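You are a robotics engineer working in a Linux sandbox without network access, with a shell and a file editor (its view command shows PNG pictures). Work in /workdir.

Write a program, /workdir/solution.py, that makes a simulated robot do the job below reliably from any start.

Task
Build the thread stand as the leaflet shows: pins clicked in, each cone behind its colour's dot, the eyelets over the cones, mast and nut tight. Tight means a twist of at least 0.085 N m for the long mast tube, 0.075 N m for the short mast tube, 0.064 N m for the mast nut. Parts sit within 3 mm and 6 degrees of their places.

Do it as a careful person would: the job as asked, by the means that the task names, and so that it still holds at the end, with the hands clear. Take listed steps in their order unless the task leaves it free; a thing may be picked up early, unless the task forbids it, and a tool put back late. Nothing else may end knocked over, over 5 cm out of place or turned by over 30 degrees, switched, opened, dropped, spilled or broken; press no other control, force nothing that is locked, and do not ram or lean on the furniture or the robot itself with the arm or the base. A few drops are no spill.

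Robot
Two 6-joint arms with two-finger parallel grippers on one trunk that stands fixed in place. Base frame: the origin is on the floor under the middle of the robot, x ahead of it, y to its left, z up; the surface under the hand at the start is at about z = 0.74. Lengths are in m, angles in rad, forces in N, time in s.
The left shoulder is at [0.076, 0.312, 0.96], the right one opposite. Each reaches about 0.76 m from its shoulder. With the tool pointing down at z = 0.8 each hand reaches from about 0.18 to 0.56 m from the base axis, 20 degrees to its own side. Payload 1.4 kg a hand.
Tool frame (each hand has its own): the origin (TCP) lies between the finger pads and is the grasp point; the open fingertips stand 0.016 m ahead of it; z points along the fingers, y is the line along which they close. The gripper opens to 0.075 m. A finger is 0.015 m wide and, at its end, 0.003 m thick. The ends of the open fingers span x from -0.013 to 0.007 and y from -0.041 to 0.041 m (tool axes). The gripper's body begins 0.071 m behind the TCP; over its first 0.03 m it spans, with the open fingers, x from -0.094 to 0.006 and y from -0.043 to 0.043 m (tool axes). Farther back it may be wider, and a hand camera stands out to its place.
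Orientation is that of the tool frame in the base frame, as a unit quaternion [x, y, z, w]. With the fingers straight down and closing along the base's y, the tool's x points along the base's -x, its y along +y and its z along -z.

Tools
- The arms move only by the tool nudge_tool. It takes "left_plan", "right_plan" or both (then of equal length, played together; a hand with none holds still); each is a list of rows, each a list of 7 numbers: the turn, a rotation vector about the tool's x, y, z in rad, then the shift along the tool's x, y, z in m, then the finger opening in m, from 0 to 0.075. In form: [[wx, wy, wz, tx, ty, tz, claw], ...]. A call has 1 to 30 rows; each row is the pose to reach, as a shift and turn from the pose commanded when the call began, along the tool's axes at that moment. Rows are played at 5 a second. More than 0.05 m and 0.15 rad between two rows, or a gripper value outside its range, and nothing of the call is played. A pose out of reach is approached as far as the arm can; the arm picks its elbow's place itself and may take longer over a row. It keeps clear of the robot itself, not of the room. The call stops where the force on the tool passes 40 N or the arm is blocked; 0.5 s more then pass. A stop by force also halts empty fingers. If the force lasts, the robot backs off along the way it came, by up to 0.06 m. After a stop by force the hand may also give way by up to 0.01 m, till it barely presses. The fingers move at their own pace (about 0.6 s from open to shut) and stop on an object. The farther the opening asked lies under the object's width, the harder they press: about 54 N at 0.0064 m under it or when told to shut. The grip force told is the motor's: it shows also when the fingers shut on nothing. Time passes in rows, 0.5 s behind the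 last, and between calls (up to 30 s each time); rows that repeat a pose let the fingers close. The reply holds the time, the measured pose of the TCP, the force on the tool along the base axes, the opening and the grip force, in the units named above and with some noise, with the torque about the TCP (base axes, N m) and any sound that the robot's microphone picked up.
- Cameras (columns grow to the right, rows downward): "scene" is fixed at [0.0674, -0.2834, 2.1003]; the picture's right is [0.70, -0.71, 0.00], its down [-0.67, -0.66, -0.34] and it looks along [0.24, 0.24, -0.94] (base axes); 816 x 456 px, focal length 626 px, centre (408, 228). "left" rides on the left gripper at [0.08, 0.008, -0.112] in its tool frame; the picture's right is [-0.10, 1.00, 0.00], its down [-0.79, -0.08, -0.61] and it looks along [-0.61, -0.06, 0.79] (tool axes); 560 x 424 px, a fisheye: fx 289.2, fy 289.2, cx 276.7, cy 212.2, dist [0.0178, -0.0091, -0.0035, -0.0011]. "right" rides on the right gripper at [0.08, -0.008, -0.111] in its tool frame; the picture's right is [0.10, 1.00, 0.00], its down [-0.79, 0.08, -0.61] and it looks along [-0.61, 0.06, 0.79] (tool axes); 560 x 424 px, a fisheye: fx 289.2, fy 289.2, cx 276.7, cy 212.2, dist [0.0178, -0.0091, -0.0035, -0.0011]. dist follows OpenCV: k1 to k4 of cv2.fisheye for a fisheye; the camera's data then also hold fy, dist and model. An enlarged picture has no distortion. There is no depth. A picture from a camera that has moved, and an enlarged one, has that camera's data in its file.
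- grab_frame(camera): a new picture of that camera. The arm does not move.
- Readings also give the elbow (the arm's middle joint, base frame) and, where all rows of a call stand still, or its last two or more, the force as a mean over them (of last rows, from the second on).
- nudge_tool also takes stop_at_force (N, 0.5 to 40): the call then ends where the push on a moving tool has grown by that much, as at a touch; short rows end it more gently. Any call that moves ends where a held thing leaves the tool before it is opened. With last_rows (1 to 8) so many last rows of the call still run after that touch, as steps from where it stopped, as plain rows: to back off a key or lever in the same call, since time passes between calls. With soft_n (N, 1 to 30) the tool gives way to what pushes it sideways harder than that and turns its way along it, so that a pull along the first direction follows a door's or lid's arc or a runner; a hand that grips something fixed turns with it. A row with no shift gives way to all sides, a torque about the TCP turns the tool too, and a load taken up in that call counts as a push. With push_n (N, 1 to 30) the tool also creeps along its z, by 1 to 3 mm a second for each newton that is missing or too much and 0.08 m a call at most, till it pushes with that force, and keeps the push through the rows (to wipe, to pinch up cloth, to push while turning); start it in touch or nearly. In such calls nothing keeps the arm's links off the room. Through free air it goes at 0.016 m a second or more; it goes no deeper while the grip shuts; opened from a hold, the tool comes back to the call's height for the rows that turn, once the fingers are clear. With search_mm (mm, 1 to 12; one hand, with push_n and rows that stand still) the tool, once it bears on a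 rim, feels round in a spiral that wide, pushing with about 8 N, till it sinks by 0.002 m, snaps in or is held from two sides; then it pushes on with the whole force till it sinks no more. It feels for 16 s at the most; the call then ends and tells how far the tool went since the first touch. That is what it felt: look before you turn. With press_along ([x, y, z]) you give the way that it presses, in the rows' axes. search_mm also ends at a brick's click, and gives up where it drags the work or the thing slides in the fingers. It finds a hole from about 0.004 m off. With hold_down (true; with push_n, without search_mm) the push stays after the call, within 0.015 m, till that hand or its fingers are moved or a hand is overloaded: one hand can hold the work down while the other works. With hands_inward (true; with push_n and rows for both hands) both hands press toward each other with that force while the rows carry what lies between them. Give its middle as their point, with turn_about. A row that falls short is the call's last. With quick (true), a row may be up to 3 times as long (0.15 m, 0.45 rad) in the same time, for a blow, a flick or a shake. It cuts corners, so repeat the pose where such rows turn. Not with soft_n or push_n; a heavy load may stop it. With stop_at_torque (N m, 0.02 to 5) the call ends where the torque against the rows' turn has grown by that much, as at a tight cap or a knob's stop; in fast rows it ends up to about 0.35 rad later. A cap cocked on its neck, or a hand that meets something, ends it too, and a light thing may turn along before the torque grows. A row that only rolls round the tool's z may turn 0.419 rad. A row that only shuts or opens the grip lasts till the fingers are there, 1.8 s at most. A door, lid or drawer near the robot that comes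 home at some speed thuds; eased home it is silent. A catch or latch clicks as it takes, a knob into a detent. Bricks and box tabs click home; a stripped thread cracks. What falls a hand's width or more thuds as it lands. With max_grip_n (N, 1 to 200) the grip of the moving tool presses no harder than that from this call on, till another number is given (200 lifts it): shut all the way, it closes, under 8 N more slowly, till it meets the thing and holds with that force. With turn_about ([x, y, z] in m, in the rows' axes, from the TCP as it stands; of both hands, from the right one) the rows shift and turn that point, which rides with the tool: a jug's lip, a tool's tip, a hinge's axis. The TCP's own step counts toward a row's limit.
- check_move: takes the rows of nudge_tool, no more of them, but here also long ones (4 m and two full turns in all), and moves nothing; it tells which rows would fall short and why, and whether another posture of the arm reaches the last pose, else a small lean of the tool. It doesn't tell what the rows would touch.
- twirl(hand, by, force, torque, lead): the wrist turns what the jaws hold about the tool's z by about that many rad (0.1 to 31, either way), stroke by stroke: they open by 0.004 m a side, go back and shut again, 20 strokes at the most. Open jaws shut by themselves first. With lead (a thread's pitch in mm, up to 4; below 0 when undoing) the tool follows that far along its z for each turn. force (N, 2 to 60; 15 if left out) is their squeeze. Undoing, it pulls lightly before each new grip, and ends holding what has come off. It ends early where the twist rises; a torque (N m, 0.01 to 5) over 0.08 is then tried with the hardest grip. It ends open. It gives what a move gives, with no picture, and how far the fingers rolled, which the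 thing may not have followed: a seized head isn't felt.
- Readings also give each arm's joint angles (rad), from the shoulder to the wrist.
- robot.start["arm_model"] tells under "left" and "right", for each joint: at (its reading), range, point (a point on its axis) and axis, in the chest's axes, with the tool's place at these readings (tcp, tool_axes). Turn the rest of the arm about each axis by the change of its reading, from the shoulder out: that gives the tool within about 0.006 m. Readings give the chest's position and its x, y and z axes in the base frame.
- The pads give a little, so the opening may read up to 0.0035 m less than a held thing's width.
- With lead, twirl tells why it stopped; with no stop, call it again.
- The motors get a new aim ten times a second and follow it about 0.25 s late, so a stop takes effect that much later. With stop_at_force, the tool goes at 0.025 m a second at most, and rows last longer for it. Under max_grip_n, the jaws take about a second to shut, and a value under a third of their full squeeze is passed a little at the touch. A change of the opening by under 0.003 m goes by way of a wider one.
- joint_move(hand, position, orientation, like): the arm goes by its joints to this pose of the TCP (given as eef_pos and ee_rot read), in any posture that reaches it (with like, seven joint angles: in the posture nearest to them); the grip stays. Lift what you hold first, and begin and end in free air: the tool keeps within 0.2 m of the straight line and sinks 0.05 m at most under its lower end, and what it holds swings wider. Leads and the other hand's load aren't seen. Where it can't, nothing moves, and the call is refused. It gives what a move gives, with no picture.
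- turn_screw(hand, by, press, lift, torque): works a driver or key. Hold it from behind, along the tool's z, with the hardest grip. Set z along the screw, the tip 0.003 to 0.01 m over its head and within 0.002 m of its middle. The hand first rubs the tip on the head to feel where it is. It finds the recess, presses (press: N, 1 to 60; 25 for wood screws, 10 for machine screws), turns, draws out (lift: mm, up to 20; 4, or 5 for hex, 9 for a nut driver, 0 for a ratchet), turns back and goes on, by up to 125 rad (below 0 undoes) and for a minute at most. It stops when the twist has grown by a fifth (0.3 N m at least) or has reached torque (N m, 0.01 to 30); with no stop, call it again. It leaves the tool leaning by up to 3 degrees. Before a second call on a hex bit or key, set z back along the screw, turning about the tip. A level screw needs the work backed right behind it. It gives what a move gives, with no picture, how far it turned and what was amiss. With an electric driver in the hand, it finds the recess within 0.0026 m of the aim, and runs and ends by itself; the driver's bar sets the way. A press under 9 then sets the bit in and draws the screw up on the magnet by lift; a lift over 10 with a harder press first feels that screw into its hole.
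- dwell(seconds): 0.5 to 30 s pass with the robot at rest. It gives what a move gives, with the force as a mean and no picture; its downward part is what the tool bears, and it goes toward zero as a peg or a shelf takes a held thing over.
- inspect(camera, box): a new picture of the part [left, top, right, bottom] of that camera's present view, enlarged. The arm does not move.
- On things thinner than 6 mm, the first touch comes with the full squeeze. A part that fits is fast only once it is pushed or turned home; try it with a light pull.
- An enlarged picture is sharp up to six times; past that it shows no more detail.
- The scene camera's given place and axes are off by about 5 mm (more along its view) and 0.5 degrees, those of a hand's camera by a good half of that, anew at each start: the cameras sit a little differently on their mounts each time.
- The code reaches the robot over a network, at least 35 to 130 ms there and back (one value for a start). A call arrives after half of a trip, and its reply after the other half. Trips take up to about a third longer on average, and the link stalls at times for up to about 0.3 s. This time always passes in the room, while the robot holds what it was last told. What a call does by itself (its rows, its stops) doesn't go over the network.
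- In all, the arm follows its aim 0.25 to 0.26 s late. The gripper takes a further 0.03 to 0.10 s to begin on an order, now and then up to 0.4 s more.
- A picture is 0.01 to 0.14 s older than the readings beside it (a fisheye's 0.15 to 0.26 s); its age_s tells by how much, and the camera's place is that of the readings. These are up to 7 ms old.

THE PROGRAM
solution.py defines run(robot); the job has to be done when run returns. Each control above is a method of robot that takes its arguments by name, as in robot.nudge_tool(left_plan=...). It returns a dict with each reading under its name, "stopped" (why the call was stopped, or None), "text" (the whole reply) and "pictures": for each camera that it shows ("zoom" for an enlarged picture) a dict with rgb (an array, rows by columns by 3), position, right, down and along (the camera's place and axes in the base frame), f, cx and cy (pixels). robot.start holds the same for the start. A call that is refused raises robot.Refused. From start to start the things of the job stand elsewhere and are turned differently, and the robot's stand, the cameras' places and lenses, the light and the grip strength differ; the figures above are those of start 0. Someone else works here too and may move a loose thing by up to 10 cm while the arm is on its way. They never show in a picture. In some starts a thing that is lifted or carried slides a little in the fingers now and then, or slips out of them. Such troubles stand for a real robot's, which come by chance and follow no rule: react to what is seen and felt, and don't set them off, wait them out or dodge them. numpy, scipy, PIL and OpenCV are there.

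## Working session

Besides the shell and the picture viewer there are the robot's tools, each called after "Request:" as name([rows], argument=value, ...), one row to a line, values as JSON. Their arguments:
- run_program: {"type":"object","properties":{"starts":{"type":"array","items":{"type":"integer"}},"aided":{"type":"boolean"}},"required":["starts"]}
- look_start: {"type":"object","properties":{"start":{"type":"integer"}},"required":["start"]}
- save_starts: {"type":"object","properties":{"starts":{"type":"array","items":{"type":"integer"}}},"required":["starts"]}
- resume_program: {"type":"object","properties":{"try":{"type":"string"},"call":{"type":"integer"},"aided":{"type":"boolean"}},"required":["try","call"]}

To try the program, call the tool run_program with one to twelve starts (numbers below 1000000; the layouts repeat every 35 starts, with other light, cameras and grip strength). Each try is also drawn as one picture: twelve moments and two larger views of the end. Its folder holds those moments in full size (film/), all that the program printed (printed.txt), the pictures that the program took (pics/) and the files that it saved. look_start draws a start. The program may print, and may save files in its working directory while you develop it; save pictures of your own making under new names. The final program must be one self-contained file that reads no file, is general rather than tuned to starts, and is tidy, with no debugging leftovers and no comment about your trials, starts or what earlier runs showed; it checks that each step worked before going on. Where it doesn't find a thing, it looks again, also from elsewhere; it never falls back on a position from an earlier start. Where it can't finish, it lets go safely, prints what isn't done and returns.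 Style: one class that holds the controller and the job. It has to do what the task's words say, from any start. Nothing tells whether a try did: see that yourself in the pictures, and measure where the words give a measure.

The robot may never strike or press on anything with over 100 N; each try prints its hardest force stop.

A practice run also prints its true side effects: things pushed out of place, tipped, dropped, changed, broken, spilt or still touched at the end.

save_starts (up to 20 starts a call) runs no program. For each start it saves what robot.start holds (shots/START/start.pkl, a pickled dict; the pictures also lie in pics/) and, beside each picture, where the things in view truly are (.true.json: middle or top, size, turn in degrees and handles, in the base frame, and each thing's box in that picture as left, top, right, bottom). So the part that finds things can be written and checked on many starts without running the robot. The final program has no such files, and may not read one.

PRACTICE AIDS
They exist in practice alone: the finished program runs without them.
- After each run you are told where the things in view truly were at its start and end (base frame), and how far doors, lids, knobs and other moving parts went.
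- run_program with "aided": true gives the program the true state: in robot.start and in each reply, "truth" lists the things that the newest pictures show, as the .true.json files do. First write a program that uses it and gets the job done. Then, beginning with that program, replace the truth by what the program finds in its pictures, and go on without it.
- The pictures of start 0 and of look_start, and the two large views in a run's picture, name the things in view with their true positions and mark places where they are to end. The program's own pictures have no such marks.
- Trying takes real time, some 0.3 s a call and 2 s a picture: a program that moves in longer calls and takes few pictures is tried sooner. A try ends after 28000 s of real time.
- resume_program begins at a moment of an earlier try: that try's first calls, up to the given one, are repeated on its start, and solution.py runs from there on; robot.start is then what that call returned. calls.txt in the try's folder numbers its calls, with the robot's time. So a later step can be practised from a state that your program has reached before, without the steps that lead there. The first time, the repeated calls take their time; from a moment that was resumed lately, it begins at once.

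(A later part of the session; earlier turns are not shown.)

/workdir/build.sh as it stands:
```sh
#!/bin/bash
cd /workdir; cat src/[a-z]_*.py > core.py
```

```bash
cd /workdir && cat src/m_class.py
```

```text
# ---------------------------------------------------------------- the arm's errors and bulk

FIT_SPREAD = np.r_[np.array([8, 1, 1, 3, 2, 2]) * DEG, [0.06] * 3, [0.0004] * 3, [0.35 * DEG] * 3, [0.02] * 3]
LINK_RADIUS, FAR = 0.045, 0.03
TABLE_HEIGHT = 0.74


def true_frames(arm, q, fit):
    """Where the tool and the camera truly are at these read joint angles, by a fit of the arm's errors."""
    tool = arm.root @ forward(arm.links, q + joint_errors(arm, q, fit))
    tool[..., :3, 3] += fit[6:9]
    return tool, tool @ pose(fit[9:12], spin(fit[12:15])) @ arm.eye


def joint_errors(arm, q, fit):
    """Fixed offsets, and sag that grows with each pitch joint's lever to the hand's weight."""
    tool, chain = forward(arm.links, q, joints=True)
    lever = (chain[..., 3:, :] + 0.06 * tool[..., None, :3, 2] - chain[..., :3, :])[..., :2]
    errors = np.zeros(np.shape(q)) + fit[:6]
    errors[..., 1:4] += fit[15:18] * (lever[..., 0] * np.cos(q[..., :1]) + lever[..., 1] * np.sin(q[..., :1]))
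    return errors


def fit_errors(arm):
    """The arm's errors that best explain all its sightings of the plate's marks."""
    q = np.array([s.q for s in arm.sightings])
    owner = np.concatenate([[k] * len(s.points) for k, s in enumerate(arm.sightings)])
    points, seen = (np.vstack([getattr(s, name) for s in arm.sightings]) for name in ('points', 'rays'))

    def misses(scaled):
        cameras = true_frames(arm, q, scaled * FIT_SPREAD)[1][owner]
        due = unit(np.einsum('nij,ni->nj', cameras[:, :3, :3], points - cameras[:, :3, 3]))
        return np.r_[((due - seen) / 0.002).ravel(), scaled]

    return least_squares(misses, arm.fit / FIT_SPREAD, loss='soft_l1', f_scale=3, max_nfev=25).x * FIT_SPREAD


def link_balls(arm, q):
    """Points along the arm from the elbow to the wrist."""
    chain = carry(arm.root, forward(arm.links, q, joints=True)[1]) + arm.fit[6:9]
    mix = np.array([[0.5, 0.5, 0, 0], [0, 1, 0, 0], [0, 0.75, 0.25, 0], [0, 0.5, 0.5, 0], [0, 0.25, 0.75, 0], [0, 0, 1, 0], [0, 0, 0, 1]])
    return mix @ chain


# ---------------------------------------------------------------- the controller and the job

class ThreadStandBuilder:

    def __init__(self, robot):
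        self.robot = robot
        self.reply = start = robot.start
        chest = pose(start['chest position'], np.array(start['chest axes']).T)
        self.arms = {}
        for side in SIDES:
            model, lens = start['arm_model'][side], view_of(start['pictures'][side])
            tool = chest @ pose(model['tcp'], Rotation.from_matrix(np.array(model['tool_axes']).T).as_matrix())
            mount = inverse(tool) @ lens.told
            self.arms[side] = Record(links=links_of(start, side), root=pose([-0.4, 0, TABLE - TABLE_HEIGHT]), fit=np.zeros(18),
                                     sightings=[], lens=lens, mount=mount, eye=mount, eye_shifts=[], masks={},
                                     aim=tool, opening=OPEN, held=None)
        self.plate = np.eye(4)
        self.parts = [Record(kind='stud', seat=pose(STUD))]
        self.fixtures = [BENCH.cloud]
        self.first_views = []
        self.sounds = []

    # ------------------------------------------------------------ readings

    def call(self, name, **arguments):
        reply = getattr(self.robot, name)(**arguments)
        if 'left_eef_pos' in reply:
            self.reply = reply
        if reply.get('heard'):
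            self.sounds.append(str(reply['heard']))
        return reply

    def read(self, side):
        return pose(self.reply[side + '_eef_pos'], Rotation.from_quat(self.reply[side + '_ee_rot']).as_matrix())

    def gap(self, side):
        return self.reply[side + '_finger_gap']

    def to_true(self, side, read):
        arm = self.arms[side]
        return true_frames(arm, backward(arm.links, read)[0], arm.fit)[0]

    def joints_for(self, side, tool):
        """The joint angles to be read where the tool truly has these poses, and the room to their limits."""
        arm = self.arms[side]
        q, room = backward(arm.links, inverse(arm.root) @ shifted(tool, -arm.fit[6:9]))
        q = q - joint_errors(arm, q, arm.fit)
        return q, np.minimum(room, np.minimum(q - arm.links.limits[:, 0], arm.links.limits[:, 1] - q).min(axis=-1))

    def tool(self, side):
        return self.to_true(side, self.read(side))

    def aim(self, side):
        return self.to_true(side, self.arms[side].aim)

    def frame_of(self, part):
        for side, arm in self.arms.items():
            if arm.held is part:
                return self.tool(side) @ part.grip
        return part.frame if part.seat is None else self.plate @ part.seat

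    # ------------------------------------------------------------ moving

    def play(self, side, poses, opening=None, **options):
        """Takes the tool through true poses with the fingers at one opening. True if nothing stopped it."""
        arm = self.arms[side]
        arm.opening = arm.opening if opening is None else opening
        rows, last = [], arm.aim
        for goal in forward(arm.links, self.joints_for(side, np.reshape(poses, (-1, 4, 4)))[0]):
            distance, angle = apart(last, goal)
            count = max(1, int(np.ceil(max(distance / 0.049, angle / 0.147))))
            rows.extend(between(last, goal, np.arange(1, count + 1) / count))
            last = goal
        while rows:
            steps = inverse(arm.aim) @ np.array(rows[:30])
            turns = spin_of(steps[:, :3, :3])
            count = int(np.argmax(np.r_[np.linalg.norm(turns, axis=1), 9] > 2.8))
            plan = np.c_[turns, steps[:, :3, 3], np.full(len(steps), arm.opening)][:count]
            reply = self.call('nudge_tool', **{side + '_plan': plan.tolist()}, **options)
            arm.aim, rows = rows[count - 1], rows[count:]
            distance, angle = apart(arm.aim, self.read(side))
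            if reply['stopped'] or ('out of reach' in reply['text'] and (distance > 0.005 or angle > 2 * DEG)):
                arm.aim = self.read(side)
                return False
        return True

    def settle(self, side, tool, within=0.0007):
        """Goes to a pose, makes up for what the soft joints leave over, and tells what is still missing."""
        extra = np.zeros(3)
        for _ in range(3):
            self.play(side, [shifted(tool, extra)] * 2)
            miss = tool[:3, 3] - self.tool(side)[:3, 3]
            if not within < np.linalg.norm(miss) < 0.008:
                break
            extra = np.clip(extra + 0.8 * miss, -0.004, 0.004)
        return np.linalg.norm(miss)

    # ------------------------------------------------------------ keeping clear

    def surroundings(self, side, skip=(), alone=False):
        """What a hand has to keep clear of, as balls and big solids; alone leaves the other arm out."""
        arm, other = self.arms[side], self.arms[OTHER[side]]
        clouds = self.fixtures + [carry(self.frame_of(part), SHAPES[part.kind].cloud) for part in self.parts
                                  if part is not arm.held and not any(part is one for one in skip)]
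        balls = [np.pad(np.vstack(clouds), ((0, 0), (0, 1)))]
        if not alone:
            links = link_balls(other, backward(other.links, other.aim)[0])
            balls += [np.c_[carry(self.aim(OTHER[side]), HAND_BALLS[:, :3]), HAND_BALLS[:, 3] + 0.03],
                      np.c_[links, np.full(len(links), LINK_RADIUS + 0.02)]]
        solids = [*GROUND, *BACKDROP, *self.trunk(side)]
        return Record(balls=np.vstack(balls), solids=np.array(solids + ([] if self.first_views else [UNSEEN])))

    def trunk(self, side):
        arm = self.arms[side]
        return solids_at(TRUNK[None], shifted(arm.root, arm.fit[6:9]))

    def clearance(self, side, tools, gap, around, load=None):
        """How near the arm comes to anything at each of these poses, up to FAR. load is (kind, pose in the tool)."""
        solids, corners = gripper(gap).solids, gripper(gap).corners
        if load:
            solids = np.vstack([solids, solids_at(SHAPES[load[0]].solids, load[1])])
            corners = np.vstack([corners, carry(load[1], SHAPES[load[0]].cloud[::3])])
        centres, radii = around.balls[:, :3], around.balls[:, 3]
        low, high = corners.min(axis=0) - FAR, corners.max(axis=0) + FAR
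        elbows = link_balls(self.arms[side], self.joints_for(side, tools)[0])
        coarse = around.balls[(radii > 0) | (np.arange(len(radii)) % 9 == 0)]
        rooms = []
        for tool, links in zip(tools, elbows):
            local = (centres - tool[:3, 3]) @ tool[:3, :3]
            near = (np.abs(local - (low + high) / 2) < (high - low) / 2 + radii[:, None]).all(axis=1)
            rooms.append(min((outside(solids, local[near]) - radii[near]).min(initial=FAR),
                             outside(around.solids, carry(tool, corners)).min(),
                             (cdist(links, coarse[:, :3]) - coarse[:, 3]).min() - LINK_RADIUS))
        return np.array(rooms)

    def way_to(self, side, goal, gap):
        """Poses that lead through free air to a goal, round whatever is in the way; None if there are none."""
        arm = self.arms[side]
        around, load = self.surroundings(side), arm.held and (arm.held.kind, arm.held.grip)
        ends = np.array([self.aim(side), goal])
        first, last = backward(arm.links, arm.aim)[0], self.joints_for(side, goal)[0]
        tight = self.clearance(side, ends, gap, around, load) - 0.002

        def poses(q):
            return true_frames(arm, q, arm.fit)[0]

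        def leg(a, b, step):
            distance, angle = apart(*poses(np.array([a, b])))
            count = int(max(distance / 0.045, angle / 0.135, np.abs(b - a).max() / 0.16) / step) + 1
            return poses(np.linspace(a, b, count + 1)[1:])

        def free(a, b):
            tools = leg(a, b, 0.35)
            away = np.linalg.norm(tools[:, None, :3, 3] - ends[:, :3, 3], axis=2)
            needed = np.minimum((np.minimum(tight, 0.012) + 0.15 * away).min(axis=1), 0.022)
            return all((self.clearance(side, tools[k::5], gap, around, load) >= needed[k::5]).all() for k in range(min(5, len(tools))))

        def vias(end, count):
            shifts = [up * UP - back * end[:3, 2] for up in (0, 0.03, 0.06, 0.1, 0.15, 0.22) for back in (0, 0.05, 0.1)]
            tools = [shifted(end, np.array(shifts[1:]))]
            if count:
                random = np.random.default_rng(1)
                places = end[:3, 3] + random.normal([-0.05, 0, 0.1], [0.07, 0.1, 0.06], (count, 3))
                tools.append(pose(places, spin(random.normal(0, 0.4, (count, 3))) @ end[:3, :3]))
            q, room = self.joints_for(side, np.vstack(tools))
            return list(q[room > 0.02])

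        for count in (0, 30, 150):
            outs, ins, known = [first] + vias(ends[0], count), [last] + vias(ends[1], count), {}
            ways = sorted(itertools.product(range(len(outs)), range(len(ins))), key=lambda way: sum(
                np.abs(b - a).max() + 0.1 * np.any(a != b) for a, b in itertools.pairwise([first, outs[way[0]], ins[way[1]], last])))
            for i, j in ways:
                legs = ((('out', i), first, outs[i]), (('in', j), ins[j], last), ((i, j), outs[i], ins[j]))
                legs = [(key, a, b) for key, a, b in legs if np.any(a != b)]
                if all(known[key] if key in known else known.setdefault(key, free(a, b)) for key, a, b in legs):
                    return [tool for _, a, b in legs for tool in (*leg(a, b, 1), poses(b))] or [goal]
                if len(known) > 400:
                    break
        return None

    def travel(self, side, goal, opening=None):
        """Takes the hand through free air to a pose. True if it got there."""
        way = self.way_to(side, goal, max(self.gap(side), opening or 0))
        return way is not None and self.play(side, way, opening)

    def park(self, side):
        """Takes a hand out of the way, high up on its own side."""
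        sign = 1 if side == 'left' else -1
        rest = pose([0.27, 0.37 * sign, 1.04], leaning(0.2 * sign, 0.2))
        if apart(self.arms[side].aim, rest)[0] > 0.02 and not self.travel(side, self.to_true(side, rest)):
            raise RuntimeError('the %s hand could not get out of the way' % side)

    # ------------------------------------------------------------ looking

    def place_view(self, view):
        arm = self.arms[view.side]
        view.tool, view.pose = true_frames(arm, view.q, arm.fit)
        return view

    def take(self, side, box=None):
        """A picture from a hand's camera, whole or enlarged, with the pose that it was truly taken from."""
        arm = self.arms[side]
        if box is None:
            view = view_of(self.call('grab_frame', camera=side)['pictures'][side])
        else:
            view = view_of(self.call('inspect', camera=side, box=[int(round(v)) for v in box])['pictures']['zoom'])
        view.side, view.gap = side, self.gap(side)
        view.q = backward(arm.links, view.told @ inverse(arm.mount))[0]
        self.place_view(view)
        if box is None:
            view.free = self.free_mask(side) * unhidden(view, view.pose, self.trunk(side))
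        return view

    def zoom(self, side, points, margin=20):
        """An enlarged picture that shows these points."""
        arm = self.arms[side]
        pixels = to_pixels(arm.lens, carry(inverse(self.tool(side) @ arm.eye), np.reshape(points, (-1, 3))))
        size = np.array(arm.lens.rgb.shape[1::-1])
        low = np.clip(pixels.min(axis=0) - margin, 0, size - 30)
        return self.take(side, [*low, *np.clip(pixels.max(axis=0) + margin, low + 30, size)])

    def free_mask(self, side):
        """Which pixels of a hand's camera see past its own gripper."""
        arm, gap = self.arms[side], round(self.gap(side) / 0.003) * 0.003
        if gap not in arm.masks:
            arm.masks[gap] = unhidden(arm.lens, arm.eye, gripper(gap).solids[:8])
        return arm.masks[gap]

    def screens(self, view, skip=()):
        """The solids that may hide something from a view."""
        other = OTHER[view.side]
        return np.vstack([solids_at(gripper(view.gap).solids[:7], view.tool), solids_at(gripper(self.gap(other)).solids, self.tool(other))]
                         + [solids_at(SHAPES[part.kind].solids, self.frame_of(part)) for part in self.parts
                            if not any(part is one for one in skip)])

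    def outlooks(self, side, middles, dips, reaches, step=15):
        """Reachable tool poses from which the camera has a point in the clear part of its picture."""
        heading, dip, reach = (grid.ravel() for grid in np.meshgrid(np.arange(-150, 151, step) * DEG, np.array(dips) * DEG, reaches))
        eyes = np.reshape(middles, (-1, 1, 3)) - reach[:, None] * leaning(heading, np.pi / 2 - dip)[:, :, 2]
        turns = leaning(heading, np.pi / 2 - dip - 18 * DEG)
        tools = pose(eyes - turns @ self.arms[side].eye[:3, 3], turns).reshape(-1, 4, 4)
        return tools[self.joints_for(side, tools)[1] > 0.08]

    def in_sight(self, side, tools, points):
        """For each tool pose and each point, whether the camera would show it past the gripper."""
        arm = self.arms[side]
        local = carry(inverse(tools @ arm.eye), points)
        shown = (sample(self.free_mask(side), to_pixels(arm.lens, local)) > 0.99) & (local[..., 2] > 0.05)
        for row, eye in zip(shown, (tools @ arm.eye)[:, :3, 3]):
            row[row] = ~blocked(self.trunk(side), eye, points[row], 0.005)[:, 0]
        return shown

    def go_to_best(self, side, tools, costs, suits=lambda tool: True):
        """Takes a hand to the cheapest of some poses that is clear and suits. Gives that pose's number, or None."""
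        around, failures = self.surroundings(side), 0
        for k in np.argsort(costs):
            if costs[k] == np.inf or failures == 3:
                break
            if self.clearance(side, tools[k:k + 1], self.gap(side), around)[0] > 0.02 and suits(tools[k]):
                if self.travel(side, tools[k]):
                    return k
                failures += 1
        return None

    def journey(self, side, tools):
        """How far the joints have to turn for each of these poses."""
        arm = self.arms[side]
        return np.abs(self.joints_for(side, tools)[0] - backward(arm.links, arm.aim)[0]).max(axis=-1)

    # ------------------------------------------------------------ getting to know the arms and the table

    def find_fingertips(self, view):
        """Learns from a picture of the open fingers how the camera really sits on the hand."""
        arm = self.arms[view.side]
        fit = fit_shape(FINGERTIPS, np.eye(4), [(Record(**{**vars(view), 'pose': arm.mount}), [])], slides(0.003, 0.003, 0.003))
        if fit.share > 0.7:
            arm.eye_shifts.append(fit.frame[:3, 3])
            arm.eye = shifted(arm.mount, -np.median(arm.eye_shifts, axis=0))

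    def learn_from(self, view):
        """Fits the arm's errors anew if the view shows the plate's marks."""
        arm = self.arms[view.side]
        if len(arm.eye_shifts) < 3:
            self.find_fingertips(view)
        marks, pixels = match_marks(self.place_view(view))
        if len(marks) >= 5:
            arm.sightings.append(Record(q=view.q, points=MARKS[marks], rays=local_rays(view, pixels)))
            arm.fit = fit_errors(arm)
        return view

    def find_plate(self, side):
        """Looks about until the plate shows, and makes its frame the one that this arm works in."""
        arm = self.arms[side]
        for middle in ((0.03, 0), (0.03, 0.15), (0.03, -0.15), (-0.1, 0), (0.15, 0), (0.03, 0.3), (0.03, -0.3)):
            tools = self.outlooks(side, [*middle, 0], (55, 65), (0.33, 0.38))
            if self.go_to_best(side, tools, np.abs(tools[:, 0, 1]) + 3 * tools[:, 0, 3]) is not None:
                view = self.take(side)
                plate = plate_in(view, 0.0)
                if plate is not None:
                    for one in (arm, self.arms[OTHER[side]]):
                        one.root = one.root if one.sightings else inverse(plate) @ one.root
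                    return self.learn_from(view)
        raise RuntimeError('the base plate is not to be seen')

    def calibrate(self, side):
        """Looks at the plate's marks in postures as unlike as can be, to learn where the hand truly is."""
        arm = self.arms[side]
        views = [self.find_plate(side)]
        for _ in range(9):
            if len(arm.sightings) >= 6:
                break
            tools = self.outlooks(side, list(itertools.product([-0.018], (-0.06, 0, 0.06), (0, 0.06))), (22, 33, 45, 60, 75), (0.27, 0.33))
            novelty = cdist(self.joints_for(side, tools)[0], [view.q for view in views]).min(axis=1)
            costs = np.where(self.in_sight(side, tools, MARKS).all(axis=1), 0.15 * self.journey(side, tools) - novelty, np.inf)
            if self.go_to_best(side, tools, costs) is not None:
                views.append(self.learn_from(self.take(side)))
        if len(arm.sightings) < 4:
            raise RuntimeError("the %s camera does not make out the plate's marks" % side)
        return views

    def survey(self, cells, views=(), times=3, most=12, learn=False):
        """Takes pictures until each of some places has been seen from several directions."""
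        views, middles = list(views), cells[np.unique(np.rint(cells[:, :2] / 0.11), axis=0, return_index=True)[1]]

        def sights(eyes, shown):
            ways = cells - eyes[:, None]
            return unit(ways) * (shown & (np.linalg.norm(ways, axis=2) < 0.45) & (unit(ways)[..., 2] < -0.55))[..., None]

        def worth(ways, earlier):
            return np.linalg.norm(ways, axis=-1) * np.clip((1 - np.einsum('...nd,vnd->...nv', ways, earlier).max(axis=-1)) / 0.08, 0, 1)

        options = {}
        for side in SIDES:
            tools = self.outlooks(side, middles, (50, 62, 75), (0.28, 0.34), 30)
            tools = tools[tools[:, 2, 3] > 0.16]
            options[side] = tools, sights((tools @ self.arms[side].eye)[:, :3, 3], self.in_sight(side, tools, cells))
        for _ in range(most):
            earlier, need = np.zeros((1, len(cells), 3)), np.full(len(cells), float(times))
            for view in views:
                ways = sights(view.pose[None, :3, 3], sample(view.free, project(view, cells)[None]) > 0.99)
                earlier, need = np.vstack([earlier, ways]), np.maximum(need - worth(ways[0], earlier), 0)
            gains = {side: worth(ways, earlier) @ need / (1 + 0.1 * self.journey(side, tools)) for side, (tools, ways) in options.items()}
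            side = max(SIDES, key=lambda side: gains[side].max(initial=0) * (1.3 if views and views[-1].side == side else 1))
            tools, ways = options[side]
            if gains[side].max(initial=0) < 0.04 * len(cells):
                break
            self.park(OTHER[side])
            k = self.go_to_best(side, tools, np.where(gains[side] > 0.02 * len(cells), -gains[side], np.inf))
            if k is None:
                options[side] = tools[:0], ways[:0]
            else:
                views.append(self.learn_from(self.take(side)) if learn else self.take(side))
        return [self.place_view(view) for view in views]

    def first_survey(self):
        views = []
        for side in SIDES:
            self.park(OTHER[side])
            views += self.calibrate(side)
        self.first_views = self.survey(table_cells(0.04), views, learn=True)
```

```bash
cd /workdir && cat dev.py an.py fake.py solution.py tile.py; cat /tmp/q.py; ls runs
```

```text
import pickle,time,sys,traceback
import numpy as np
from core import *
import core
np.set_printoptions(precision=4,suppress=True,linewidth=200)
KIND={'cone holder':'holder','overlock cone':'cone','thread guide arm':'arm','spool pin':'pin','long mast tube':'long tube','short mast tube':'short tube','mast nut':'nut'}
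def mm(v): return np.round(np.asarray(v)*1000,1)
def slim(v):
    d={k:x for k,x in v.__dict__.items() if k not in('maps',)}; d['rgb']=d['rgb'].astype(np.uint8)
    if 'free' in d: d['free']=d['free'].astype(np.uint8)
    return d
def logged(cls):
    class Dev(cls):
        def __init__(s,robot,resume=None):
            s.log=[]; s.shots=[]; s.calls=0; s.truth=[]
            if resume:
                s.__dict__.update(pickle.load(open('/workdir/runs/'+resume+'.pkl','rb'))); s.robot=robot
                if 'left_eef_pos' in robot.start: s.reply=robot.start
            else: super().__init__(robot); s.start0={k:v for k,v in robot.start.items()}
        def call(s,name,**a):
            r=super().call(name,**a); s.calls+=1; s.log.append((name,a,{k:v for k,v in r.items() if k!='pictures'}))
            if r.get('truth'): s.truth=r['truth']
            if r.get('stopped') and 'torque grew' not in r['stopped']: print('   !! call',s.calls,'t',r.get('t'),r['stopped'][:200])
            for l in r['text'].split('\n'):
                if 'out of reach' in l: print('   !! call',s.calls,l[:220])
            if r.get('heard'): print('   heard',r['heard'],'call',s.calls)
            return r
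        def take(s,side,box=None):
            v=super().take(side,box); v.n=s.calls; v.truth=s.truth; s.shots.append(v); return v
        def checkpoint(s,name):
            pickle.dump({k:v for k,v in s.__dict__.items() if k not in('robot','log','shots')},open(name+'.pkl','wb')); print('CHECKPOINT',name,'call',s.calls,'t',s.reply['t'])
        def dump(s):
            pickle.dump(dict(start=s.start0,log=s.log,views=[slim(v) for v in s.shots],parts=s.parts,arms={k:{a:b for a,b in v.__dict__.items() if a not in('lens','masks')} for k,v in s.arms.items()}),open('log.pkl','wb'))
    return Dev
def session(robot,fn,resume=None):
    b=logged(ThreadStandBuilder)(robot,resume)
    f=open('out.txt','w',buffering=1); sys.stdout=f
    try: fn(b)
    except Exception: traceback.print_exc(file=f)
    finally: b.dump(); f.close(); sys.stdout=sys.__stdout__
import sys; sys.path.insert(0,'/workdir')
from dev import *
from tile import tile
np.set_printoptions(precision=3,suppress=True,linewidth=200)
def loadrun(run):
    D=pickle.load(open(f'/workdir/runs/{run}/log.pkl','rb'))
    b=ThreadStandBuilder(Record(start=D['start']))
    for s in SIDES: b.arms[s].__dict__.update(D['arms'][s])
    V=[]
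    for d in D['views']:
        v=Record(**d); v.rgb=v.rgb.astype(np.float32); V.append(v)
        v.maps={}; v.pose0=v.pose; b.place_view(v)
        if hasattr(v,'free'): v.free=v.free.astype(np.float32)*unhidden(v,v.pose,b.trunk(v.side))
    b.reply=[r for n,a,r in D['log'] if 'left_eef_pos' in r][-1]; b.saved=D['parts']
    return b,V,D['log']
def bgr(a): return np.clip(a,0,255).astype(np.uint8)[:,:,::-1].copy()
def overlay(v,items,gain=0.8,scale=1):
    im=bgr(255*(v.rgb/255)**gain)
    if scale!=1: im=cv2.resize(im,None,fx=scale,fy=scale,interpolation=cv2.INTER_CUBIC)
    for kind,F in items:
        ln=outline(SHAPES[kind],F,v,[])
        for q in ln.pixels: cv2.circle(im,tuple(np.rint(((q+.5)*scale-.5)*16).astype(int)),10,(0,0,255),-1,cv2.LINE_AA,4)
    return im
def crop(v,items,centre,half=0.04,out=200):
    c=project(v,centre); h=half*v.f/np.linalg.norm(centre-v.pose[:3,3]); k=out/(2*h)
    M=np.array([[k,0,out/2-k*c[0]],[0,k,out/2-k*c[1]]]); im=bgr(cv2.warpAffine(255*(v.rgb/255)**0.7,M,(out,out),flags=cv2.INTER_CUBIC))
    for kind,F in items:
        for q in outline(SHAPES[kind],F,v,[]).pixels: cv2.circle(im,tuple(np.rint((M@[*q,1])*16).astype(int)),10,(0,0,255),-1,cv2.LINE_AA,4)
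    return im
def sideview(v,origin,ex,ey,xr,yr,res,grid=0.01,gain=1):
    xs=np.arange(xr[0],xr[1],res); ys=np.arange(yr[1],yr[0],-res)
    P=np.array(origin)+xs[None,:,None]*np.array(ex)+ys[:,None,None]*np.array(ey)
    im=bgr(255*(np.maximum(sample(v.rgb,project(v,P)),0)/255)**(1/gain))
    ov=im.copy()
    for k in range(int(np.ceil(xr[0]/grid)),int(xr[1]/grid)+1):
        x=int(round((k*grid-xr[0])/res)); cv2.line(ov,(x,0),(x,len(ys)),(0,255,255) if k else (0,0,255),1); cv2.putText(im,'%d'%round(k*grid*1000),(x+1,10),0,0.33,(255,0,255),1);cv2.putText(ov,'%d'%round(k*grid*1000),(x+1,10),0,0.33,(255,0,255),1)
    for k in range(int(np.ceil(yr[0]/grid)),int(yr[1]/grid)+1):
        y=int(round((yr[1]-k*grid)/res)); cv2.line(ov,(0,y),(len(xs),y),(0,255,255) if k else (0,0,255),1); cv2.putText(im,'%d'%round(k*grid*1000),(1,y-1),0,0.33,(255,0,255),1);cv2.putText(ov,'%d'%round(k*grid*1000),(1,y-1),0,0.33,(255,0,255),1)
    return cv2.addWeighted(im,0.7,ov,0.3,0)

def truth_of(run):
    import fake
    T,O=fake.layout(int(run.split('start')[1])%35); out=[]
    for t in T:
        if t['name'] in KIND:
            k=KIND[t['name']]; c=np.array(t['centre'])-O; col=None
            if k=='cone': col=[['green','red'],['blue','yellow']][int(c[0]>-0.098)][int(c[1]<-0.222)]
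            out.append(Record(kind=k,centre=c,tilt=t['tilt'],yaw=t['yaw'],colour=col))
    return out
# offline stand-in for planning checks: perfect arms, synthetic marks
from dev import *
import cam
def layout(s):
    T=cam.truth(s); lt=[t for t in T if t['name']=='long mast tube'][0]
    return T,np.array([lt['centre'][0]-0.045,lt['centre'][1]+0.18,0.769])
class Fake(ThreadStandBuilder):
    def __init__(s,n):
        st=pickle.load(open(f'/workdir/shots/{n}/start.pkl','rb')); super().__init__(Record(start=st)); s.reply=dict(st); s.T,s.O=layout(n); s.t=0; s.pics=0
    def call(s,name,**a):
        if name=='nudge_tool':
            for side in SIDES:
                if side+'_plan' in a:
                    p=a[side+'_plan']; r=p[-1]; T=s.arms[side].aim@pose(r[3:6],spin(r[:3])); s.t+=0.5+0.2*len(p)
                    s.reply[side+'_eef_pos']=T[:3,3]; s.reply[side+'_ee_rot']=Rotation.from_matrix(T[:3,:3]).as_quat(); s.reply[side+'_finger_gap']=r[6]
            s.reply['stopped']=None; s.reply['text']=''
            return s.reply
    def take(s,side,box=None):
        arm=s.arms[side]; v=Record(**vars(arm.lens)); v.free=s.free_mask(side); v.side=side; v.gap=s.gap(side); v.q=backward(arm.links,s.read(side))[0]; s.pics+=1
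        return s.place_view(v)
    def learn_from(s,v): s.arms[v.side].sightings.append(0); return s.place_view(v)
    def find_plate(s,side):
        old=core.plate_in; core.plate_in=lambda v,h:s.arms[side].root@pose(s.O)
        try: return super().find_plate(side)
        finally: core.plate_in=old
import sys; sys.path.insert(0,'/workdir')
from dev import *
def job(b):
    b.first_survey()
    for s in SIDES:
        a=b.arms[s]; print(s,len(a.sightings),np.degrees(a.fit[:6]).round(1),mm(a.fit[6:12]),np.degrees(a.fit[12:15]).round(2),a.fit[15:],mm(a.eye_shifts).tolist())
    print('views',len(b.first_views),'t',b.reply['t'])
def run(robot): session(robot,job)
import sys,cv2,numpy as np
def tile(files,out,cols=2,scale=1.0,label=True):
    ims=[]
    for f in files:
        im=cv2.imread(f) if isinstance(f,str) else f
        if scale!=1: im=cv2.resize(im,None,fx=scale,fy=scale,interpolation=cv2.INTER_AREA if scale<1 else cv2.INTER_CUBIC)
        if label and isinstance(f,str): cv2.putText(im,f.split('/')[-1][:-4],(3,14),0,0.5,(0,0,255),1)
        ims.append(im)
    h=max(i.shape[0] for i in ims); w=max(i.shape[1] for i in ims)
    rows=(len(ims)+cols-1)//cols
    o=np.zeros((rows*h,cols*w,3),np.uint8)
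    for k,i in enumerate(ims): o[k//cols*h:k//cols*h+i.shape[0],k%cols*w:k%cols*w+i.shape[1]]=i
    cv2.imwrite(out,o)
if __name__=='__main__':
    tile(sys.argv[4:],sys.argv[1],int(sys.argv[2]),float(sys.argv[3]))
import sys; sys.path.insert(0,'/workdir')
from an import *
ims=[]
for r in sys.argv[1:]:
    b,V,L=loadrun('019_start'+r); T=truth_of('019_start'+r); C=table_cells(0.004); print('==',r,len(C))
    def show(tag,P,votes,sp,n,kinds,t0):
        ks=peaks(P,votes,sp,0.1,n); out=[]
        for k in ks:
            d=[np.linalg.norm((t.centre-P[k])[:2]) for t in T]; t=T[int(np.argmin(d))]
            out.append('%.2f%s'%(votes[k],'*' if min(d)<0.012 and t.kind in kinds else '('+t.kind[:3]+')' if min(d)<0.03 else ''))
        print('  %-10s %.1fs'%(tag,time.time()-t0),' '.join(out))
    t0=time.time(); show('holder',C,blob_votes(V,'dark',C+0.017*UP,0.008,0.029),0.03,9,['holder'],t0)
    t0=time.time(); show('nut',C,blob_votes(V,'dark',C+0.007*UP,0.005,0.017),0.03,9,['nut'],t0)
    for c in COLOURS: t0=time.time(); show(c,C,blob_votes(V,c,C+0.04*UP,0.008,0.06),0.05,3,['cone'],t0)
    for k in ('pin','long tube','short tube'): t0=time.time(); show(k,C,rod_votes(V,SHAPES[k],C,UP),0.02,10,[k],t0)
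002_start1
004_start10
005_start0
006_start12
006_start20
006_start4
007_start4
008_start0
009_start0
010_start0
011_start0
011_start4
012_start0
013_start0
014_start0
015_start0
016_start4
017_start4
018_start4
019_start38
019_start41
019_start42
019_start44
019_start50
019_start52
019_start58
019_start65
```

```bash
cd /workdir && sed -n '/def anchor/,$p' old_m_class.py; cat exp.py
```

```text
    def anchor(self, view, part=None):
        """Corrects a view's pose, and the arm's errors with it, by a part that stands fast or by the plate's marks."""
        if part is None:
            free = ~blocked(self.screens(view), view.pose[:3, 3], MARKS + 0.001 * UP, 0.002).any(axis=1)
            marks, pixels = measure_marks(view, np.flatnonzero(free))
            points = MARKS[marks]
        else:
            shape = SHAPES[part.kind]
            screens = self.screens(view, [part])
            sight = unit(carry(part.frame, shape.height * UP) - view.pose[:3, 3])
            level = unit(np.cross(sight, UP))
            fit = fit_shape(shape, part.frame, [(view, screens)], [[*0.002 * way, 0, 0, 0] for way in (level, np.cross(sight, level))])
            print('   anchor', view.side, part.kind, np.round((fit.frame[:3, 3] - part.frame[:3, 3]) * 1000, 1), round(fit.share, 2), round(fit.seen))
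            points = carry(part.frame, [shape.height * UP] if fit.share > 0.4 else np.zeros((0, 3)))
            pixels = project(view, carry(fit.frame, [shape.height * UP]))
        if len(points):
            self.add_sighting(view, points, pixels)
        return len(points) > 0

    def add_sighting(self, view, points, pixels):
        """Fits the arm's errors anew, leaning most on these latest points of known place."""
        arm = self.arms[view.side]
        arm.sightings.append(Record(q=view.q, points=points, rays=local_rays(view, pixels)))
        self.refit(view.side)
        self.place_view(view)
        left_over = np.cross(rays(view, pixels), unit(points - view.pose[:3, 3])).mean(axis=0)
        view.pose[:3, :3] = spin(left_over) @ view.pose[:3, :3]

    def refit(self, side):
        arm = self.arms[side]
        q = np.array([s.q for s in arm.sightings])
        owner = np.concatenate([[k] * len(s.points) for k, s in enumerate(arm.sightings)])
        points, seen = (np.vstack([getattr(s, name) for s in arm.sightings]) for name in ('points', 'rays'))
        spread = np.where(owner == len(q) - 1, 0.0005, 0.002)[:, None]

        def misses(scaled):
            cameras = true_frames(arm, q, scaled * FIT_SPREAD)[1][owner]
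            due = unit(np.einsum('nij,ni->nj', cameras[:, :3, :3], points - cameras[:, :3, 3]))
            return np.r_[((due - seen) / spread).ravel(), scaled]

        arm.fit = least_squares(misses, arm.fit / FIT_SPREAD, max_nfev=8).x * FIT_SPREAD

    # ------------------------------------------------------------ handling

    def line_up(self, side, mouth, target):
        """Measures with both cameras how the held part stands to the mouth that it is to enter."""
        part, other = self.arms[side].held, OTHER[side]
        shape = SHAPES[part.kind]
        points = np.array([mouth, carry(self.frame_of(part), 0.004 * UP)])
        eye = (self.tool(side) @ self.arms[side].eye)[:3, 3]
        both = self.viewpoint(other, points, [part, target], across=eye)
        shown = [*points, mouth - 0.02 * UP, carry(self.frame_of(part), min(shape.height, 0.05) * UP)]
        if target is None:
            shown.append(mouth - [0.036, 0, 0])
        views = [self.zoom(hand, shown, 25) for hand in (side, other)[:1 + both]]
        views = [view for view in views if self.anchor(view, target)]
        before = self.frame_of(part)
        fit = fit_shape(shape, before, [(view, self.screens(view, [part])) for view in views],
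                        slides(0.002, 0.002, 0.0015) + tilts(1.5 * DEG, 1.5 * DEG))
        part.grip = inverse(self.tool(side)) @ fit.frame
        print('   line_up', len(views), np.round((fit.frame[:3, 3] - before[:3, 3]) * 1000, 1), 'at', np.round(fit.frame[:3, 3] * 1000, 1),
              'axis', np.round(fit.frame[:2, 2] / DEG, 1), round(fit.share, 2), round(fit.seen))
        return fit

    def upright(self, frame, place):
        """A part's frame set upright at a place, turned as little as that needs."""
        axis = np.cross(frame[:3, 2], UP)
        return pose(place, spin(unit(axis) * np.arctan2(np.linalg.norm(axis), frame[2, 2])) @ frame[:3, :3])

    def lower(self, side, place, heights, **options):
        """Lowers the held part's foot along the vertical through a place, making up for the drift of the soft joints."""
        part = self.arms[side].held
        frame, drift = self.upright(self.frame_of(part), place), np.zeros(3)
        drift[:2] = (self.aim(side) @ part.grip - self.frame_of(part))[:2, 3]
        for height in heights:
            self.play(side, [shifted(frame, drift + height * UP) @ inverse(part.grip)] * 2, **options)
            miss = self.frame_of(part)[:3, 3] - place
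            print('   lower', round(height * 1000, 1), np.round(miss * 1000, 1), self.reply[side + '_force'], self.reply['stopped'] or '')
            drift[:2] -= 0.6 * miss[:2]
        return miss
from dev import *
import json
def gaze(b,side,cam,target):
    d=unit(np.array(target)-cam); dep=np.arcsin(-d[2]); lean=np.pi/2-dep-18*DEG
    R=leaning(np.arctan2(d[1],d[0]),lean)
    return pose(np.array(cam)-R@b.arms[side].mount[:3,3],R)
def calibrate(b,start):
    for side,sg in (('left',1),('right',-1)): b.jump(side,pose([0.28,0.42*sg,0.99],leaning(0.3*sg,0.2)))
    for side,sg in (('left',1),('right',-1)):
        b.jump(side,pose([0.34,0.08*sg,0.99],leaning(-0.3*sg,0.15)))
        v=b.take(side); b.find_fingertips(v); v.pose=v.told; P=plate_in(v,0.769)
        b.arms[side].root=inverse(P); b.place_view(v); i,p=match_marks(v); b.add_sighting(v,MARKS[i],p)
        for cam in [(-0.14,0.0,0.2),(-0.05,0.2,0.25),(-0.22,-0.1,0.2),(-0.16,0.2,0.2)]:
            T=gaze(b,side,np.array(cam)*[1,sg,1],[0,0,0])
            if b.joints_for(side,T)[1]<0.02: print('skip',cam); continue
            b.play(side,[T,T]); v=b.take(side); i,p=match_marks(v)
            if i: b.add_sighting(v,MARKS[i],p)
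        print(side,np.degrees(b.arms[side].fit[:6]),mm(b.arms[side].fit[6:12]),mm(b.arms[side].eye[:3,3]-b.arms[side].mount[:3,3]))
        b.jump(side,pose([0.28,0.42*sg,0.99],leaning(0.3*sg,0.2)))
    import os; os.chdir('/workdir') if False else None
    import cam
    T=cam.truth(start); lt=[t for t in T if t['name']=='long mast tube'][0]
    b.O=np.array([lt['centre'][0]-0.045,lt['centre'][1]+0.18,0.769])
    b.parts+=[Record(kind=KIND[t['name']],frame=true_frame(t,b.O)) for t in T if t['name'] in KIND]
def tr(b,kind,near=None):
    c=[t for t in b.truth if KIND.get(t['name'])==kind]
    if not c: return None
    t=min(c,key=lambda t:np.linalg.norm(np.array(t['centre'])-b.O-near)) if near is not None else c[0]
    return mm(np.array(t['centre'])-b.O-[0,0,SHAPES[kind].height/2]),t['yaw'],t['tilt']
def st(b,side,tag=''):
    r=b.reply; print(tag,'t',r['t'],'tool',mm(b.tool(side)[:3,3]),'aim',mm(b.aim(side)[:3,3]),'F',r[side+'_force'],'T',r[side+'_wrist_torque'],'gap',mm(b.gap(side)),r[side+'_finger_force'],r['stopped'] or '')
def extra(b):
    print('   >>',' | '.join(l for l in b.reply['text'].split('\n') if not l.startswith(('left_','right_','chest','t:')))[:500])
def part(b,kind,near=(0,0,0)): return min([p for p in b.parts if p.kind==kind],key=lambda p:np.linalg.norm(p.frame[:3,3]-near))
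def pick(b,side,p,h,hd,ln,op,lift=0.03,grip=200,deep=0.0):
    G=p.frame@pose([0,0,h],leaning(hd*DEG,ln*DEG))@pose([0,0,-deep])
    pre=G@pose([0,0,-0.05])
    print('clear',mm(b.clearance(side,between(pre,G,[0,.5,1]),op,b.surroundings(side,[p]))),b.joints_for(side,G)[1])
    b.travel(side,pre,op); b.take(side); b.settle(side,G); st(b,side,'at grasp')
    A=b.aim(side); b.play(side,[A]*3,0.0,max_grip_n=grip); st(b,side,'shut'); extra(b)
    p.grip=inverse(b.tool(side))@p.frame; b.arms[side].held=p
    b.play(side,between(A,shifted(A,[0,0,lift]),[.1,.3,.6,1,1])); st(b,side,'lifted'); extra(b); b.take(side)
    F=b.frame_of(p); print('model',mm(F[:3,3]),'truth',tr(b,p.kind,F[:3,3]))
def down_in_tool(b,s): return (b.aim(s)[:3,:3].T@-UP).tolist()
def search(b,s,push,mm_,n=3):
    arm=b.arms[s]
    r=b.call('nudge_tool',**{s+'_plan':[[0,0,0,0,0,0,arm.opening]]*n},push_n=push,search_mm=mm_,press_along=down_in_tool(b,s))
    arm.aim=b.read(s); st(b,s,'search'); extra(b)
def stroke(b,s,C,z,h0,h1,lean,grip,op,look=True,kind='long tube'):
    T=lambda h:pose([C[0],C[1],z],leaning(h*DEG,lean*DEG))
    n=int(abs(h1-h0)/8)+1
    b.play(s,[T(h0)]*2,0.0,max_grip_n=grip); g=b.reply[s+'_finger_force']
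    b.play(s,[T(h) for h in np.linspace(h0,h1,n+1)[1:]]); st(b,s,'grip %.0f turned'%g)
    if 'sound' in b.reply['text'] or 'crack' in b.reply['text']: extra(b)
    ts=[]
    for _ in range(2): b.play(s,[T(h1)]); ts.append(b.reply[s+'_wrist_torque'][2])
    if look: b.take(s); print('   Tz',ts,'truth',tr(b,kind))
    b.play(s,[T(h1)]*2+[T(h) for h in np.linspace(h1,h0,n+1)[1:]],op)

def park(b,s): sg=1 if s=='left' else -1; b.travel(s,b.to_true(s,pose([0.28,0.42*sg,0.99],leaning(0.3*sg,0.2))))
def let_go(b,s,op,back=0.05):
    p=b.arms[s].held; p.frame=b.frame_of(p); b.arms[s].held=None; A=b.aim(s); T=b.tool(s)
    b.play(s,[T,T],op); b.play(s,between(T,T@pose([0,0,-back]),[.3,.6,1]))
def strokes(b,s,C,z,h0,h1,lean,grip,op,kind,n,tq=0.12,deep=0.0,also=None):
    T=lambda h:pose([C[0],C[1],z],leaning(h*DEG,lean*DEG))@pose([0,0,-deep])
    head=lambda:np.degrees(np.arctan2(*b.aim(s)[[0,1],1]*[-1,1]))
    stops=0
    for k in range(n):
        h=head(); m=int(abs(h1-h)/8)+1
        ok=b.play(s,[T(x) for x in np.linspace(h,h1,m+1)[1:]],stop_at_torque=tq); st(b,s,'turned %.0f'%(h-head()))
        if not ok: extra(b); stops+=1
        b.play(s,[b.aim(s)]*2,op)
        if not ok: st(b,s,'   opened')
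        if k%3==2 or not ok: b.take(s); print('   truth',tr(b,kind),tr(b,also) if also else '')
        if stops>=2: break
        h=head(); m=int(abs(h0-h)/8)+1
        b.play(s,[T(x) for x in np.linspace(h,h0,m+1)[1:]]+[T(h0)]); b.play(s,[T(h0)],0.0,max_grip_n=grip)
```

```bash
cd /workdir && ./build.sh && python -c "import core" && echo ok
```

```text
ok
```

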